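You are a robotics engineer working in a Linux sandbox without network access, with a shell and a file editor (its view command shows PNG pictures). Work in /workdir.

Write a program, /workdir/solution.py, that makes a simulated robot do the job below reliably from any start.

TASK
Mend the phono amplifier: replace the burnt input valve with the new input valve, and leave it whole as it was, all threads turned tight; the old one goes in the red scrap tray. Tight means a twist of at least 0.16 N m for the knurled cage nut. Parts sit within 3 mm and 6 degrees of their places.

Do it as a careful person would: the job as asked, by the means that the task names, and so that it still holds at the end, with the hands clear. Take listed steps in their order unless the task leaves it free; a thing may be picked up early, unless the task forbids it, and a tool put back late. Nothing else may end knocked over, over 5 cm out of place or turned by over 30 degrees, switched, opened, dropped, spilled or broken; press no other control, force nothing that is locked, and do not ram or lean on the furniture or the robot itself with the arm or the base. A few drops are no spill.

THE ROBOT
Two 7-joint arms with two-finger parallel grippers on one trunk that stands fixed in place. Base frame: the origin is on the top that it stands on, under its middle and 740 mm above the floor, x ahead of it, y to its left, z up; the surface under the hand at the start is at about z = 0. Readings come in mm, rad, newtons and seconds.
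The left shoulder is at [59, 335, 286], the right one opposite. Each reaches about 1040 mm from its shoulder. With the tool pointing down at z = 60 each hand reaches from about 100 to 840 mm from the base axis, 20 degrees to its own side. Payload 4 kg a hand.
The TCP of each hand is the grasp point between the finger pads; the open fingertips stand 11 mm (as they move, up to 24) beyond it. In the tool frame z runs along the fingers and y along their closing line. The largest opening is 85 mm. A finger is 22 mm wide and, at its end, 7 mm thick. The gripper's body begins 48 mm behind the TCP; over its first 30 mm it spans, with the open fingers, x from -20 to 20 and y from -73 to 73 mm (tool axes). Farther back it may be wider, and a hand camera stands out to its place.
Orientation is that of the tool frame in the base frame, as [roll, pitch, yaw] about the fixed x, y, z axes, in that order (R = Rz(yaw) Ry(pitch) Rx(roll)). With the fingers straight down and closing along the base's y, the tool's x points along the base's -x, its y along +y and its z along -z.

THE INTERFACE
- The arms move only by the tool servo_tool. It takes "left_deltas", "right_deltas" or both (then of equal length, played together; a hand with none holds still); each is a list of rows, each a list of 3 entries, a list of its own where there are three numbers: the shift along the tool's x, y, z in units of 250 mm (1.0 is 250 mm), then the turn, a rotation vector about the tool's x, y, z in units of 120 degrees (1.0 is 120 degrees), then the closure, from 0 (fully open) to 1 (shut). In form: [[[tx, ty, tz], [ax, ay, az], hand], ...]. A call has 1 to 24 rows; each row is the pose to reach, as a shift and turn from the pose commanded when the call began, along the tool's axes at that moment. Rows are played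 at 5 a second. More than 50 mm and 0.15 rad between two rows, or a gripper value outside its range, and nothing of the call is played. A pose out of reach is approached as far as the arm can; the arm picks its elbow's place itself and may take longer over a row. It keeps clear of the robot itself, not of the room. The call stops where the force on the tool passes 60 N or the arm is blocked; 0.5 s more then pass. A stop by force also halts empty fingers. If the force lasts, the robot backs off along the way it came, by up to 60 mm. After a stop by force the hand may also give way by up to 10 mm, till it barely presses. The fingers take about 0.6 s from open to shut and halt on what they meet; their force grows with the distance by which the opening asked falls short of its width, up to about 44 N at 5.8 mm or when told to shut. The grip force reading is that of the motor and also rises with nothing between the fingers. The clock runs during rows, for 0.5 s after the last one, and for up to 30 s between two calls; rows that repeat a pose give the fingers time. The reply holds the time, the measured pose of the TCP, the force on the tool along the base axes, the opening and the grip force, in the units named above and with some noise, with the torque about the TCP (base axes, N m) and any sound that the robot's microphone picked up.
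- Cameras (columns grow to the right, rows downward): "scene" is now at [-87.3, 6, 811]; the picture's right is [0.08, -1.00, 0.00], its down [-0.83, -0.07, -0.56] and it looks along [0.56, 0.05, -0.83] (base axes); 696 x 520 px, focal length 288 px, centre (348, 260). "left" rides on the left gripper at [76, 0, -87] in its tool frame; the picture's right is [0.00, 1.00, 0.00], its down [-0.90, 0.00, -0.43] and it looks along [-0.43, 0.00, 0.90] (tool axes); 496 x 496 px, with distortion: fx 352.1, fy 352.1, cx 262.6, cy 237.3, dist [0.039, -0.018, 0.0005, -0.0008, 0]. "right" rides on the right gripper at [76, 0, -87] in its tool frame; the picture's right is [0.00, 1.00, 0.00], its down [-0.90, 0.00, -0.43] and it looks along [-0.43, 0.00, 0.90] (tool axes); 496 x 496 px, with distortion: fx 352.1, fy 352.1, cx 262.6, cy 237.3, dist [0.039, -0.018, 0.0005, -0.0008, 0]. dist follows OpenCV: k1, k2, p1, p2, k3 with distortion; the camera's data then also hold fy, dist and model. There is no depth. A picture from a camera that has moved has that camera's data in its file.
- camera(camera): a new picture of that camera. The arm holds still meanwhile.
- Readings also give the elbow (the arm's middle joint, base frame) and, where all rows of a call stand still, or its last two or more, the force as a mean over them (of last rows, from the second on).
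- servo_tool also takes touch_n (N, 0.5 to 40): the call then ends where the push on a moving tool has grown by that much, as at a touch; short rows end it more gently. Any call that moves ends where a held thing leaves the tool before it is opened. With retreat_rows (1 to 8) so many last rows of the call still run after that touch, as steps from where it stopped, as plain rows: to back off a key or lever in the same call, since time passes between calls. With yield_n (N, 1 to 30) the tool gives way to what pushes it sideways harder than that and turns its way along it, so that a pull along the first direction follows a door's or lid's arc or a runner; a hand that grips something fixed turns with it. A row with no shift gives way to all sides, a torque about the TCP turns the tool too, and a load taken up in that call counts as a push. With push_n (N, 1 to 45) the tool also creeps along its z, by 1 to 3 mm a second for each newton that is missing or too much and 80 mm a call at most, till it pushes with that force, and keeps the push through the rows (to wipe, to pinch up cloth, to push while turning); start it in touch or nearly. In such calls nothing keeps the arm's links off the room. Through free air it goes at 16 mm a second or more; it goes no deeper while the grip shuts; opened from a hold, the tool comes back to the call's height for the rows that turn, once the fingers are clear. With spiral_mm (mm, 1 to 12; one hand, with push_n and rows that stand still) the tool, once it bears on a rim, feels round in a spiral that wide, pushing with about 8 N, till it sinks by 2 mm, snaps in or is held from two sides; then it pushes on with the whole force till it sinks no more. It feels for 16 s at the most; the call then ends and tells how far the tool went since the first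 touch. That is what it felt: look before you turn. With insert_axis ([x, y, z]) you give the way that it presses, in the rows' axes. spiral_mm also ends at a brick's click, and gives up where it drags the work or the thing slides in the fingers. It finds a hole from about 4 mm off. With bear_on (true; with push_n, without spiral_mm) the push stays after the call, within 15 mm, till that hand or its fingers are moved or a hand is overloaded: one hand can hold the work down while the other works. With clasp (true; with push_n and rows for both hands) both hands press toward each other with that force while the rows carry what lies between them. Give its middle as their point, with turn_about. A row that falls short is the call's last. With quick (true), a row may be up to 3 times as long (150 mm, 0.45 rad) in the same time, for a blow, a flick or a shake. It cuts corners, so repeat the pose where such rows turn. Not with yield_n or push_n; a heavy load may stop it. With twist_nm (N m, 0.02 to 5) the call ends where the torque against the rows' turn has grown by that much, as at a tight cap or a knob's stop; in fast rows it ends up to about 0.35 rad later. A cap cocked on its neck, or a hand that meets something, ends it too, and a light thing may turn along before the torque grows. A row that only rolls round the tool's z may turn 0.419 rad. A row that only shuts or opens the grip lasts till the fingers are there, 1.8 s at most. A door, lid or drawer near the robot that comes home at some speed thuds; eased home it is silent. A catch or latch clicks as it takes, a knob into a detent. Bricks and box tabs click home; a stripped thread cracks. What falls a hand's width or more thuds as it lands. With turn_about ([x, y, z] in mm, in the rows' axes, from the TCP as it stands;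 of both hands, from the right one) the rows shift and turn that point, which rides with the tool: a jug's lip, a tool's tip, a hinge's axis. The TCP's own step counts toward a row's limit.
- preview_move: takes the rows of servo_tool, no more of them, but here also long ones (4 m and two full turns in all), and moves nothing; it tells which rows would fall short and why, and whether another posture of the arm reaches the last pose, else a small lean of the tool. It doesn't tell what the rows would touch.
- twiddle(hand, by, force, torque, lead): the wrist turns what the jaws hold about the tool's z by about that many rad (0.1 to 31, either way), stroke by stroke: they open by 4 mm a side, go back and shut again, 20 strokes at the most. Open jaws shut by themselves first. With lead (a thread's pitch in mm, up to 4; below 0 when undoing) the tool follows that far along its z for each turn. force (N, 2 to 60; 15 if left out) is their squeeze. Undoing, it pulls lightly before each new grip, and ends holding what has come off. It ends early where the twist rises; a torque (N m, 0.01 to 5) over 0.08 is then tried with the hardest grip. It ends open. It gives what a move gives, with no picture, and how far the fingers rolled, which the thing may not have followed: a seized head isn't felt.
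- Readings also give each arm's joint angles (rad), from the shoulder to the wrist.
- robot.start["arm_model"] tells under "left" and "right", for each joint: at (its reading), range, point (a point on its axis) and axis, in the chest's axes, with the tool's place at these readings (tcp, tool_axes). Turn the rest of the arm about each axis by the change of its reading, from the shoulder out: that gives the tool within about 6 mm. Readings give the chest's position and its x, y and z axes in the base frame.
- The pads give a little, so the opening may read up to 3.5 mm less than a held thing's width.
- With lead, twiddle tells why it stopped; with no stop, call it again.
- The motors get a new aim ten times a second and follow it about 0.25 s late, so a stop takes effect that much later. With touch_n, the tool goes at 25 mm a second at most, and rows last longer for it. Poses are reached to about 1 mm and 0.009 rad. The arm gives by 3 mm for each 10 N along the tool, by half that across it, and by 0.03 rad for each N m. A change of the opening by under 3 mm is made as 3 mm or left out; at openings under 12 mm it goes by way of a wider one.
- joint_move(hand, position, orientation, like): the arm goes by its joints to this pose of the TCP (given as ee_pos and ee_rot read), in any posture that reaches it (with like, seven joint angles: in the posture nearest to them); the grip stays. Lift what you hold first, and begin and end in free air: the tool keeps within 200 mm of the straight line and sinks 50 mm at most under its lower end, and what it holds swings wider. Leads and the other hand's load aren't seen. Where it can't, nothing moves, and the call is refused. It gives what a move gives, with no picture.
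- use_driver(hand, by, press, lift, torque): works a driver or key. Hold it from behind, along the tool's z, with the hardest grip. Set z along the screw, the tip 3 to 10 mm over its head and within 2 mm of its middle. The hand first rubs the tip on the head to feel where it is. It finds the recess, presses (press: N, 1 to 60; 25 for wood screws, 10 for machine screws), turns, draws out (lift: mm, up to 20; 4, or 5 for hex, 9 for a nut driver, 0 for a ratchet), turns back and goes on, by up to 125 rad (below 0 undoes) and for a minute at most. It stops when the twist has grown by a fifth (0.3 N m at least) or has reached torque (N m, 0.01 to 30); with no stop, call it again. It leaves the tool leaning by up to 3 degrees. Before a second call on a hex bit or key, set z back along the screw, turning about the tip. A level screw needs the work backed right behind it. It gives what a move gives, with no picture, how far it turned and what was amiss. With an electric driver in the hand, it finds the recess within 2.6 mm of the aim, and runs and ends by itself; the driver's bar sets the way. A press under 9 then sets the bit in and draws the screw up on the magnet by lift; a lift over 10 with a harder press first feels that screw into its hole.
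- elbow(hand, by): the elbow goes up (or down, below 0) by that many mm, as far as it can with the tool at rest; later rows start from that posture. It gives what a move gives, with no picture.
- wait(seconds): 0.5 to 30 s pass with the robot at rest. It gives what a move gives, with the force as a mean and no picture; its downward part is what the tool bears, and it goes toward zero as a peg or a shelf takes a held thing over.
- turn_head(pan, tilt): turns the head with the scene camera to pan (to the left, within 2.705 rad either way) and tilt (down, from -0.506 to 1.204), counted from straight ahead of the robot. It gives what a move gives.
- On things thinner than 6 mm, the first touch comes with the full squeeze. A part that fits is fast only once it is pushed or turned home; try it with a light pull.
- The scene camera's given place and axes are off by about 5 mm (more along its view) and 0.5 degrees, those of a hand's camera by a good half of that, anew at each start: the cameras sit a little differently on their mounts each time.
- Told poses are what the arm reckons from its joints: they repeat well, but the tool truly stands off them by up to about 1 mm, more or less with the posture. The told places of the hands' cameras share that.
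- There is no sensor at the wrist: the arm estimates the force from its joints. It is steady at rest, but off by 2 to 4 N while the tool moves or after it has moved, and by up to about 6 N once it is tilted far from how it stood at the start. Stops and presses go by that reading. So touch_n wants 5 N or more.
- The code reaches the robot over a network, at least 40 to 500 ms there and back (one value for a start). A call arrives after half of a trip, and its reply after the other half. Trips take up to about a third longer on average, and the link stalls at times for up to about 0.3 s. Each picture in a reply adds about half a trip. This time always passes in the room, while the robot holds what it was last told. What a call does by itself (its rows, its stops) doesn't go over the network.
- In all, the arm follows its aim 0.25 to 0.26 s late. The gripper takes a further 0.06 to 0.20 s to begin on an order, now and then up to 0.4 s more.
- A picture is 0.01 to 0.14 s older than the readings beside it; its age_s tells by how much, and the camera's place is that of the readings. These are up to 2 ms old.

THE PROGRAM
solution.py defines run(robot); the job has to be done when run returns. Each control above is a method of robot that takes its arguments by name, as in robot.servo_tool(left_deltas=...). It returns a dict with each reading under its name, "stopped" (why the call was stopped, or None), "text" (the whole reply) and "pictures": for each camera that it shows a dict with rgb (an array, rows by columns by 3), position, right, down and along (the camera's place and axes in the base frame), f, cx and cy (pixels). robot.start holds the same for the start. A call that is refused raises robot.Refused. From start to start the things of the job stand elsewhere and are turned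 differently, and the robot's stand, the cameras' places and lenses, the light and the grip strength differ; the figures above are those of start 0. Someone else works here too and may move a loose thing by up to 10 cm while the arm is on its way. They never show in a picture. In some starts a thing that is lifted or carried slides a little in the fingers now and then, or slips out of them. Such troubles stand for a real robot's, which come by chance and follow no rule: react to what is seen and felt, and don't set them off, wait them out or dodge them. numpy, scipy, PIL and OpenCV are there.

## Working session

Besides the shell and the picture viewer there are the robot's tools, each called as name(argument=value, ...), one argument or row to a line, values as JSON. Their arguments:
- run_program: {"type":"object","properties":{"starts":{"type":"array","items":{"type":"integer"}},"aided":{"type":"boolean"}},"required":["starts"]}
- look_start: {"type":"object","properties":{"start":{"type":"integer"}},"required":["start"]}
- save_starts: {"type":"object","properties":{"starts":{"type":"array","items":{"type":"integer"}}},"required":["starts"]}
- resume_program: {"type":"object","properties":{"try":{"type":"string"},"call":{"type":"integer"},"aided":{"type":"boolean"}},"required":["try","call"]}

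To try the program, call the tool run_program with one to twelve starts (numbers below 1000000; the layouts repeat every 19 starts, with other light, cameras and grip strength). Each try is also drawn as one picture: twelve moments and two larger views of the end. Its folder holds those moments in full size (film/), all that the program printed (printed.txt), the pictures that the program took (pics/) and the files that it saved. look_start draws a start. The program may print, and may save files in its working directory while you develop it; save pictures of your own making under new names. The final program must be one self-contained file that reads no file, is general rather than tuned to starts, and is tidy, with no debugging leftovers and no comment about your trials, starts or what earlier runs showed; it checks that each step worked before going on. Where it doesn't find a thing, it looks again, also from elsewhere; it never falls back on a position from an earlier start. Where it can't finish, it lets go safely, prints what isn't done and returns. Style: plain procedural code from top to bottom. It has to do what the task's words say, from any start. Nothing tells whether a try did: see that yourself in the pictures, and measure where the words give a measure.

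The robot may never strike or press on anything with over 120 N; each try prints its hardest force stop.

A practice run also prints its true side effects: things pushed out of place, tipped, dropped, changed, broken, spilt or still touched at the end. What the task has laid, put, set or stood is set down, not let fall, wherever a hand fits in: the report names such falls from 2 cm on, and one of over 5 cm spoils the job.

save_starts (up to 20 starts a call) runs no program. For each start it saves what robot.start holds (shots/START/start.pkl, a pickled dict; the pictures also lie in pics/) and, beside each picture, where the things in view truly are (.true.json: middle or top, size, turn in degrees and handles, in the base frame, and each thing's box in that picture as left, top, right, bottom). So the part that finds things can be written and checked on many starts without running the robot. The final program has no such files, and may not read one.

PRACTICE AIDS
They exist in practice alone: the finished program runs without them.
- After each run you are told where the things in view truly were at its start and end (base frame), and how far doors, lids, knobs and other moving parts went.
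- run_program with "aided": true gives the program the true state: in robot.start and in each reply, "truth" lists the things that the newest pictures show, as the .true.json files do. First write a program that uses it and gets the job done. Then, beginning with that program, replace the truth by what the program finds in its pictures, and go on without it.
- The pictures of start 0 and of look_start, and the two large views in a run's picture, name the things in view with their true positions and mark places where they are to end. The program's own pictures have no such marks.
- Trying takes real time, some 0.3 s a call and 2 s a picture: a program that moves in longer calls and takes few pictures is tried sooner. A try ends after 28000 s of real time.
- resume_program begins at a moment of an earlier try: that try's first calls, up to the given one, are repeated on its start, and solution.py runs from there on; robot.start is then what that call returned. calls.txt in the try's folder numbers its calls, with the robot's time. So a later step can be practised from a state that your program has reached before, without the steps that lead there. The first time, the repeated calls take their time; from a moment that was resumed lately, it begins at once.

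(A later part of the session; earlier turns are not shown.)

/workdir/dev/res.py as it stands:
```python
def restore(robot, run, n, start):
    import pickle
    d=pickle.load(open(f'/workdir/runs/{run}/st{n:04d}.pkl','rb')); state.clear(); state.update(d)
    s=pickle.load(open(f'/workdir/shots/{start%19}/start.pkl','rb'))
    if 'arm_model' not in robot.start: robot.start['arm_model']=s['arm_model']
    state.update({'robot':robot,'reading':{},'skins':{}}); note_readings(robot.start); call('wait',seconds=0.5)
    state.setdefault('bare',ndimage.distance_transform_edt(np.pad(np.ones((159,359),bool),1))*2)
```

```bash
cd /workdir/dev && wc -l p*.py hooks.py res.py && cat p1_motion.py p2_vision.py
```

```text
  214 p1_motion.py
  262 p2_vision.py
  135 p3_models.py
  503 p4_world.py
  350 p5_job.py
   20 pic.py
   50 plan.py
   57 hooks.py
    7 res.py
 1598 total
import cv2
import numpy as np
from scipy import ndimage
from scipy.spatial.transform import Rotation

HANDS = ("left", "right")
SHOULDER = {"left": np.array([59.0, 335.0, 286.0]), "right": np.array([59.0, -335.0, 286.0])}
UPPER_ARM, FOREARM, WRIST_TO_TCP = 421.0, 314.0, 309.0
FULL_WIDTH = 85.3
FLIP = np.diag([-1.0, 1.0, -1.0, 1.0])
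EYE = np.eye(4)
state = {}


class Trouble(Exception):
    """A step went wrong in a way that a fresh look and another attempt may mend."""


def frame(x=0.0, y=0.0, z=0.0, yaw=0.0, pitch=0.0, roll=0.0):
    (cy, cp, cr), (sy, sp, sr) = np.cos([yaw, pitch, roll]), np.sin([yaw, pitch, roll])
    return np.array([[cy * cp, cy * sp * sr - sy * cr, cy * sp * cr + sy * sr, x],
                     [sy * cp, sy * sp * sr + cy * cr, sy * sp * cr - cy * sr, y],
                     [-sp, cp * sr, cp * cr, z],
                     [0.0, 0.0, 0.0, 1.0]])


def unframe(T):
    return np.array([*T[:3, 3], np.arctan2(T[1, 0], T[0, 0]), -np.arcsin(np.clip(T[2, 0], -1, 1)),
                     np.arctan2(T[2, 1], T[2, 2])])


def pose_at(place):
    """The tool pose for a place: x, y, z, the heading, and the lean from straight down about the base's x and y."""
    T = frame(*place[:4]) @ FLIP
    T[:3, :3] = cv2.Rodrigues(np.array([place[4], place[5], 0.0]))[0] @ T[:3, :3]
    return T


def place_of(T):
    lean = np.array([T[1, 2], -T[0, 2]]) / np.sinc(np.arccos(np.clip(-T[2, 2], -1, 1)) / np.pi)
    level = cv2.Rodrigues(np.array([*-lean, 0.0]))[0] @ T[:3, :3]
    return np.array([*T[:3, 3], np.arctan2(-level[1, 0], -level[0, 0]), *lean])


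def apply(T, points):
    return np.asarray(points, float) @ T[:3, :3].T + T[:3, 3]


def inverse(T):
    return np.linalg.inv(T)


def raised(T, height):
    return frame(z=height) @ T


def at_height(T, z):
    return raised(T, z - T[2, 3])


def wrap(angle):
    return (angle + np.pi) % (2 * np.pi) - np.pi


def gap(A, B):
    """Distance and angle between two poses."""
    cosine = (np.trace(A[:3, :3].T @ B[:3, :3]) - 1) / 2
    return np.linalg.norm(A[:3, 3] - B[:3, 3]), np.arccos(np.clip(cosine, -1, 1))


def call(control, **arguments):
    reply = getattr(state["robot"], control)(**arguments)
    note_readings(reply)
    return reply


def note_readings(reply):
    state["reading"].update(reply)
    for hand in HANDS:
        if f"{hand}_ee_pos" in reply:
            roll, pitch, yaw = reply[f"{hand}_ee_rot"]
            state["tool"][hand] = frame(*reply[f"{hand}_ee_pos"], yaw, pitch, roll)


def reading(hand, name):
    return state["reading"][f"{hand}_{name}"]


def tool(hand):
    return state["tool"][hand]


def wrist_reach(hand, T):
    return T[:3, 3] - WRIST_TO_TCP * T[:3, 2] - SHOULDER[hand]


def bearing_of(hand, T):
    reach = wrist_reach(hand, T)
    return np.arctan2(reach[1], reach[0])


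def posture(hand, T):
    """With the elbow on top: the shoulder-to-wrist distance, the wrist's bend down and aside, and the tool's roll."""
    along, reach, bearing = T[:3, 2], wrist_reach(hand, T), bearing_of(hand, T)
    span = np.linalg.norm(reach)
    bend = np.arccos(np.clip((span ** 2 + FOREARM ** 2 - UPPER_ARM ** 2) / (2 * span * FOREARM), -1, 1))
    slope = np.arcsin(reach[2] / span) - bend
    fore = np.array([np.cos(slope) * np.cos(bearing), np.cos(slope) * np.sin(bearing), np.sin(slope)])
    hinge = np.array([-np.sin(bearing), np.cos(bearing), 0.0])
    pivot = np.cross(fore, along)
    swing = np.arctan2(np.cross(hinge, pivot) @ fore, hinge @ pivot)
    down, aside = np.arccos(np.clip(fore @ along, -1, 1)) * np.array([np.cos(swing), np.sin(swing)])
    roll = np.arctan2(pivot @ T[:3, 0], -pivot @ T[:3, 1]) - swing + np.arctan2(aside, max(down, 0.25))
    return span, down, aside, wrap(roll)


def elbow_rise(hand, T):
    """The upper arm's angle over the level, with the elbow on top."""
    reach = wrist_reach(hand, T)
    span = np.linalg.norm(reach)
    return np.arcsin(reach[2] / span) + np.arccos(
        np.clip((span ** 2 + UPPER_ARM ** 2 - FOREARM ** 2) / (2 * span * UPPER_ARM), -1, 1))


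def ease(hand, T):
    """How far a pose is from the arm's limits and from the bench: below 0 out of reach, 1 comfortable."""
    span, down, aside, roll = posture(hand, T)
    shoulder, reach = SHOULDER[hand][:2], wrist_reach(hand, T)[:2]
    off_trunk = np.linalg.norm(shoulder + reach * np.clip(-shoulder @ reach / (reach @ reach), 0, 1))
    return min(1.0, (span - 265) / 60, (724 - span) / 70, (1.95 - np.hypot(down, aside)) / 0.3, (down + 0.9) / 0.3,
               (0.4 + max(down, 0) - abs(aside)) / 0.3, (2.6 - abs(roll)) / 0.8, (off_trunk - 130) / 60,
               (elbow_rise(hand, T) * np.cos(roll / 2) - 0.28) / 0.25)


def ceiling(hand, T):
    """The greatest height that the tool reaches straight over this pose."""
    reach = wrist_reach(hand, T)
    return T[2, 3] - reach[2] + np.sqrt(max(720.0 ** 2 - reach[0] ** 2 - reach[1] ** 2, 0.0))


def wrist_roll(hand):
    """The last joint's angle, counted anticlockwise from above for a tool that points down."""
    model = state["robot"].start["arm_model"][hand]
    return -np.sign(np.dot(model["axis"][6], model["tool_axes"][2])) * reading(hand, "joint angles")[6]


def tip_reach(width):
    """How far the fingertips stand beyond the TCP at an opening."""
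    return float(np.interp(width, [0, 20, 30, 40, 54, 60, 85], [24.3, 24.2, 23.5, 22.4, 20.2, 18.9, 11.0]))


def play(hand, steps, widths=None, **options):
    """Plays poses given in the tool's present frame, with the opening asked for each."""
    widths = widths or [state["asked"][hand]] * len(steps)
    rows = [[(D[:3, 3] / 250).tolist(), (Rotation.from_matrix(D[:3, :3]).as_rotvec() / np.radians(120)).tolist(),
             float(np.clip(1 - width / FULL_WIDTH, 0, 1))] for D, width in zip(steps, widths)]
    state["asked"][hand] = widths[-1]
    return call("servo_tool", **{f"{hand}_deltas": rows}, **options)


def set_jaws(hand, width):
    play(hand, [EYE], [width])
    return reading(hand, "width")


def between(a, b, stride):
    """Evenly spaced places from a to b that are short enough for rows."""
    count = int(max(np.linalg.norm((b - a)[:3]) / stride, (abs(b[3] - a[3]) + np.linalg.norm((b - a)[4:])) / 0.13)) + 1
    return [a + (b - a) * (i + 1) / count for i in range(count)]


def ends_of(hand, goal):
    """The tool's place and the goal's, with the turn taken the way round that the wrist allows."""
    here = tool(hand)
    a, b = place_of(here), place_of(goal)
    expected = posture(hand, goal)[3] - wrist_roll(hand) + wrap(bearing_of(hand, goal) - bearing_of(hand, here))
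    if gap(here, goal)[0] < 150 and gap(here, goal)[1] < 0.3:
        expected = 0.0
    b[3] = a[3] + expected + wrap(b[3] - a[3] - expected)
    return a, b


def keep_elbow_up(hand):
    """Raises an elbow that has swung down toward the tall things beside the board."""
    height = reading(hand, "elbow")[2] - SHOULDER[hand][2]
    droop = UPPER_ARM * np.sin(elbow_rise(hand, tool(hand))) - height
    if height < 270 and droop > 25:
        call("elbow", hand=hand, by=float(droop))


def follow(hand, places, **options):
    """Plays a list of places, in shorter calls where the upper arm is low; the reply is that of the last call."""
    poses = [pose_at(place) for place in places]
    while poses:
        low = [i for i, pose in enumerate(poses[:24]) if elbow_rise(hand, pose) < 0.72 and not options]
        count = min(low[0] + 8, 24) if low else 24
        part, poses = poses[:count], poses[count:]
        reply = play(hand, [inverse(tool(hand)) @ pose for pose in part], **options)
        distance, angle = gap(tool(hand), part[-1])
        if reply["stopped"] or distance > 8 or angle > 0.02:
            break
        if not options and gap(pose_at(places[0]), part[-1])[1] > 0.1:
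            keep_elbow_up(hand)
    return reply


def move(hand, goal, stride=40.0, **options):
    return follow(hand, between(*ends_of(hand, goal), stride), **options)


def shift(hand, vector, stride=40.0, **options):
    return move(hand, frame(*vector) @ tool(hand), stride, **options)


def box(T, x, y, z):
    """A block with these ranges along the axes of T: its middle's pose and its half sizes."""
    ranges = np.array([x, y, z], float)
    return T @ frame(*ranges.mean(axis=1)), np.abs(ranges[:, 1] - ranges[:, 0]) / 2


def placed(T, boxes):
    return [(T @ pose, half) for pose, half in boxes]


def gripper_boxes(width):
    """The gripper's shape in the tool frame: its body and the two jointed fingers."""
    tip = tip_reach(width)
    swing = np.arccos((width / 2 - 5.0) / 57.1) - 0.853
    elbow = np.array([30.6 + 31.8 * np.cos(swing - 0.13), -83 + 31.8 * np.sin(swing - 0.13)])
    knuckle = np.array([width / 2 + 25.6, tip - 51])
    boxes = [box(EYE, (-20, 20), (-40, 40), (-80, -48)), box(EYE, (-38, 38), (-45, 45), (-160, -78))]
    for side in (EYE, frame(yaw=np.pi)):
        boxes.append(box(side, (-11, 11), (width / 2, width / 2 + 7), (tip - 38, tip)))
        for a, b, thick, wide in (((width / 2 + 4, tip - 8), (width / 2 + 10, tip - 40), 4, 8),
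                                  ((width / 2 + 8, tip - 38), knuckle, 8, 14), (knuckle, elbow, 7, 14),
                                  ((width / 2 + 8, tip - 42), (12.7, -77), 8, 20), (elbow, (30, -83), 8, 14)):
            dy, dz = np.subtract(b, a)
            link = side @ frame(0, *a, roll=np.arctan2(dz, dy))
            boxes.append(box(link, (-wide, wide), (-thick, np.hypot(dy, dz) + thick), (-thick, thick)))
    return boxes


def skin(boxes):
    """Points along all the edges of some boxes."""
    points = []
    for pose, half in boxes:
        ticks = [np.linspace(-1, 1, int(h / max(4.0, half.min() / 2)) + 2) for h in half]
        grid = np.array(np.meshgrid(*ticks)).reshape(3, -1).T
        points.append(apply(pose, grid[(np.abs(grid) == 1).sum(axis=1) >= 2] * half))
    return np.vstack(points)


def clearance(points, boxes):
    """The least distance from the points to the boxes; below 0 inside one."""
    poses, halves = np.array([b[0] for b in boxes]), np.array([b[1] for b in boxes])
    outside = np.abs((points - poses[:, None, :3, 3]) @ poses[:, :3, :3]) - halves[:, None]
    return float((np.linalg.norm(np.maximum(outside, 0), axis=2) + np.minimum(outside.max(axis=2), 0)).min())


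def hidden(points, eye, boxes, margin=0.0):
    """Which points lie behind or inside one of the boxes, seen from the eye."""
    covered = np.zeros(len(points), bool)
    for pose, half in boxes:
        start = apply(inverse(pose), eye)
        rays = apply(inverse(pose), points) - start + 1e-9
        near, far = (-half - margin - start) / rays, (half + margin - start) / rays
        enter, leave = np.minimum(near, far).max(axis=1), np.maximum(near, far).min(axis=1)
        covered |= (enter < leave) & (enter < 1) & (leave > 0)
    return covered


def make_view(camera, picture, width):
    told = np.eye(4)
    told[:3, :3] = Rotation.from_matrix(np.column_stack([picture[k] for k in ("right", "down", "along")])).as_matrix()
    told[:3, 3] = picture["position"]
    rgb = cv2.GaussianBlur(picture["rgb"].astype(np.float32) / 255, (0, 0), 0.7)
    red, green, blue = cv2.split(np.log(rgb + 0.03))
    return {"camera": camera, "told": told, "lab": cv2.cvtColor(rgb, cv2.COLOR_RGB2Lab),
            "tint": cv2.merge([red - blue, red - green, green]),
            "focus": np.array([picture["f"], picture.get("fy", picture["f"])]),
            "centre": np.array([picture["cx"], picture["cy"]]), "dist": picture.get("dist", np.zeros(5)), "load": [],
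            "fingers": placed(told @ inverse(CAMERA_MOUNT), gripper_boxes(width)) if camera in HANDS else []}


def camera_pose(view):
    return view["told"] @ state["mount"][view["camera"]]


def to_pixels(view, points):
    """Pixel places of points given in the camera's frame; far outside for those out of its field."""
    x, y = (points[:, :2] / np.maximum(points[:, 2:], 1e-3)).T
    r2 = np.minimum(x * x + y * y, 2.5)
    k1, k2, p1, p2, k3 = view["dist"]
    radial = 1 + r2 * (k1 + r2 * (k2 + r2 * k3))
    bent = np.column_stack([x * radial + 2 * p1 * x * y + p2 * (r2 + 2 * x * x),
                            y * radial + p1 * (r2 + 2 * y * y) + 2 * p2 * x * y])
    return np.clip(bent * view["focus"] + view["centre"], -3000, 3000)


def visible(view, points, boxes=(), lift=0.0):
    """Which points the picture shows; lift raises them toward the eye, off the faces that they lie on."""
    pose = camera_pose(view)
    eye, pixels = pose[:3, 3], to_pixels(view, apply(inverse(pose), points))
    seen = np.all((pixels > 3) & (pixels < np.array(view["lab"].shape[1::-1]) - 4), axis=1)
    sight = eye - points[seen]
    lifted = points[seen] + lift * sight / np.linalg.norm(sight, axis=1, keepdims=True)
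    seen[seen] = ~(hidden(points[seen], eye, view["fingers"], 0.5) | hidden(lifted, eye, [*boxes, *view["load"]], 1.5))
    return seen


def sample(image, pixels):
    return cv2.remap(image, pixels.astype(np.float32), None, cv2.INTER_LINEAR, borderMode=cv2.BORDER_REPLICATE)


def flatten(view, T, half, cell, boxes=()):
    """The picture's tint redrawn on the xy plane of T (columns along x, rows along y), and which cells it shows."""
    x, y = np.meshgrid(*[np.arange(-round(h / cell), round(h / cell) + 1) * cell for h in half])
    points = apply(T, np.column_stack([x.ravel(), y.ravel(), np.zeros(x.size)]))
    pixels = to_pixels(view, apply(inverse(camera_pose(view)), points))
    return sample(view["tint"], pixels.reshape(*x.shape, 2)), visible(view, points, boxes).reshape(x.shape)


def segment(a, b, spacing=3.0):
    """Edge samples, each a point and the edge's direction."""
    a, b = np.array(a, float), np.array(b, float)
    length = np.linalg.norm(b - a)
    count = max(2, int(length / spacing))
    return np.hstack([a + np.outer((np.arange(count) + 0.5) / count, b - a), np.tile((b - a) / length, (count, 1))])


def rectangle(x, y, z, spacing=3.0):
    corners = [(x[0], y[0], z), (x[1], y[0], z), (x[1], y[1], z), (x[0], y[1], z)]
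    return np.vstack([segment(corners[i - 1], corners[i], spacing) for i in range(4)])


def circle(x, y, z, radius, spacing=2.0):
    count = max(12, int(2 * np.pi * radius / spacing))
    angle = np.arange(count) * 2 * np.pi / count
    c, s, zero = np.cos(angle), np.sin(angle), np.zeros(count)
    return np.column_stack([x + radius * c, y + radius * s, z + zero, -s, c, zero])


def rounded(edges, eye, fillet):
    """The part of a top face's rounded border that stands out against what lies behind it."""
    outward, up = np.cross(edges[:, 3:], [0, 0, 1]), np.array([0, 0, 1])
    sight = np.column_stack([((eye - edges[:, :3]) * outward).sum(axis=1), eye[2] - edges[:, 2]])
    sight /= np.linalg.norm(sight, axis=1, keepdims=True)
    points = edges[:, :3] + fillet * ((sight[:, 1:] - 1) * outward - (sight[:, :1] + 1) * up)
    return np.hstack([points, edges[:, 3:]])[sight[:, 0] < -0.02]


def flanks(x, y, z, radius, eye, spacing=2.0):
    """The two outline edges of an upright cylinder."""
    toward, distance = np.arctan2(eye[1] - y, eye[0] - x), np.hypot(eye[0] - x, eye[1] - y)
    if distance < 1.3 * radius:
        return np.zeros((0, 6))
    angles = toward + np.array([-1, 1]) * np.arccos(radius / distance)
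    return np.vstack([segment((x + radius * np.cos(a), y + radius * np.sin(a), z[0]),
                              (x + radius * np.cos(a), y + radius * np.sin(a), z[1]), spacing) for a in angles])


def near_half(z, radius, eye):
    """The side of a ring round the z axis that faces the eye."""
    ring = circle(0, 0, z, radius, 1.5)
    return ring[ring[:, :2] @ eye[:2] > radius ** 2]


def dome(z, radius, eye):
    """The outline of a half ball that stands on the height z."""
    x, y, height = eye - [0, 0, z]
    distance = np.linalg.norm([x, y, height])
    facing = frame(0, 0, z, np.arctan2(y, x), np.arccos(height / distance))
    ring = circle(0, 0, radius ** 2 / distance, radius * np.sqrt(max(1 - (radius / distance) ** 2, 0)), 1.5)
    ring = np.hstack([apply(facing, ring[:, :3]), ring[:, 3:] @ facing[:3, :3].T])
    return ring[ring[:, 2] > z]


def edge_offsets(view, pixels, normals, reach):
    """How far along its normal each sample finds the clearest edge nearby, and how clear that is."""
    steps = np.arange(-reach - 1.5, reach + 1.6, 0.5)
    line = pixels[:, None] + steps[:, None] * normals[:, None]
    along = (normals[:, ::-1] * [1, -1])[:, None]
    profile = sum(sample(view["lab"], line + k * along) for k in (-1, 0, 1)) / 3
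    slope = np.linalg.norm((profile[:, 2:] - profile[:, :-2]) * [1, 1.5, 1.5], axis=2)
    before, here, after = slope[:, :-2], slope[:, 1:-1], slope[:, 2:]
    merit = np.sqrt(here) * ((here >= before) & (here > after)) * np.exp(-0.5 * (steps[2:-2] / reach) ** 2)
    index = np.arange(len(pixels)), merit.argmax(axis=1)
    shift = 0.25 * (before - after)[index] / np.minimum((before - 2 * here + after)[index], -1e-6)
    strength = here[index] * (merit[index] > 0)
    return steps[2:-2][index[1]] + np.clip(shift, -0.25, 0.25), strength ** 2 / (strength ** 2 + 2.0 ** 2)


def fit(items, spread, reaches=(6, 4, 3, 2, 1.5, 1.5)):
    """Finds the parameters that lay model edges on the pictures' edges.

    Each item is (view, edges, function from the parameters to the model's pose in the camera's frame).
    Returns the parameters and the share of the samples that found their edge."""
    values, spread = np.zeros(len(spread)), np.array(spread, float)
    items = [item for item in items if len(item[1])]
    if not items:
        return values, 0.0
    for reach in reaches:
        rows, offsets, weights = [], [], []
        for view, edges, pose_of in items:
            pixels = to_pixels(view, apply(pose_of(values), edges[:, :3]))
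            tangents = to_pixels(view, apply(pose_of(values), edges[:, :3] + 0.1 * edges[:, 3:])) - pixels
            normals = tangents[:, ::-1] * [1, -1] / (np.linalg.norm(tangents, axis=1, keepdims=True) + 1e-9)
            offset, weight = edge_offsets(view, pixels, normals, reach)
            rows.append(np.column_stack([
                ((to_pixels(view, apply(pose_of(values + step), edges[:, :3])) - pixels) * normals).sum(axis=1) * 1000
                for step in np.diag(spread / 1000)]))
            offsets.append(offset)
            weights.append(weight)
        slopes, offset, weight = np.vstack(rows), np.concatenate(offsets), np.concatenate(weights)
        step = np.zeros(len(spread))
        for _ in range(4):
            trust = weight / (1 + ((offset - slopes @ step) / (0.3 * reach)) ** 2)
            step = np.linalg.solve((slopes.T * trust) @ slopes + np.eye(len(spread)),
                                   (slopes.T * trust) @ offset - values / spread)
        values = values + step * spread
    return values, float(np.mean(weight * (np.abs(offset - slopes @ step) < 1.0)))


def shade(view, tint, colour):
    """How much of a colour each cell shows, from 0 to 1, judged against the board's own tint."""
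    warm, red, _ = np.moveaxis(tint - state["board tint"][view["camera"]], -1, 0)
    grey = np.clip(-warm / 0.24, 0, 1)
    green = np.clip((-red - 0.12) / 0.1, 0, 1)
    return {"warm": np.clip(warm, -0.4, 0.4), "red": np.clip((red - 0.3) / 0.3, 0, 1), "green": green,
            "grey": grey * (1 - green)}[colour]


def stencil(patches, yaw, cell):
    """A kernel that adds up the weighted means of patches (weight, x range, y range) turned by yaw."""
    radius = int(max(np.hypot(np.abs(x).max(), np.abs(y).max()) for _, x, y in patches) / cell) + 2
    gx, gy = np.meshgrid(*[np.arange(-radius, radius + 1, dtype=np.float32) * cell] * 2)
    u, v = gx * np.cos(yaw) + gy * np.sin(yaw), gy * np.cos(yaw) - gx * np.sin(yaw)
    kernel = np.zeros(gx.shape, np.float32)
    for weight, x, y in patches:
        inside = np.clip(np.minimum(u - x[0], x[1] - u) / cell + 0.5, 0, 1) * np.clip(
            np.minimum(v - y[0], y[1] - v) / cell + 0.5, 0, 1)
        kernel += weight * inside / inside.sum()
    return kernel


def border(weight, x, y, gap_width, band):
    """Four patches round a rectangle."""
    a, b = gap_width, gap_width + band
    return [(weight / 4, (x[0] - b, x[0] - a), y), (weight / 4, (x[1] + a, x[1] + b), y),
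            (weight / 4, x, (y[0] - b, y[0] - a)), (weight / 4, x, (y[1] + a, y[1] + b))]


def mirrored(patches):
    """Shares each patch's weight among its mirror images in both axes."""
    return [(weight / 4, sorted(sx * np.array(x)), sorted(sy * np.array(y)))
            for weight, x, y in patches for sx in (-1, 1) for sy in (-1, 1)]


def search(views, layers, region, half, cell, yaws, boxes=(), count=1):
    """The best places (score, pose) for a pattern of layers (height, colour, patches) in a level region."""
    maps = []
    for height, colour, _ in layers:
        total, seen = 0.0, 0.0
        for view in views:
            tint, shown = flatten(view, at_height(region, height), half, cell, boxes)
            total, seen = total + shade(view, tint, colour) * shown, seen + shown
        maps.append((total / np.maximum(seen, 1)).astype(np.float32))
    scores = np.array([sum(cv2.filter2D(image, -1, stencil(layer[2], yaw, cell), borderType=cv2.BORDER_CONSTANT)
                           for image, layer in zip(maps, layers)) for yaw in yaws])
    best, turn = scores.max(axis=0), scores.argmax(axis=0)
    peaks = np.argwhere(best == ndimage.maximum_filter(best, int(40 / cell)))
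    peaks = peaks[np.argsort(-best[tuple(peaks.T)])[:count]]
    return [(float(best[i, j]), region @ frame((j - best.shape[1] // 2) * cell, (i - best.shape[0] // 2) * cell,
                                               yaw=yaws[turn[i, j]])) for i, j in peaks]
```

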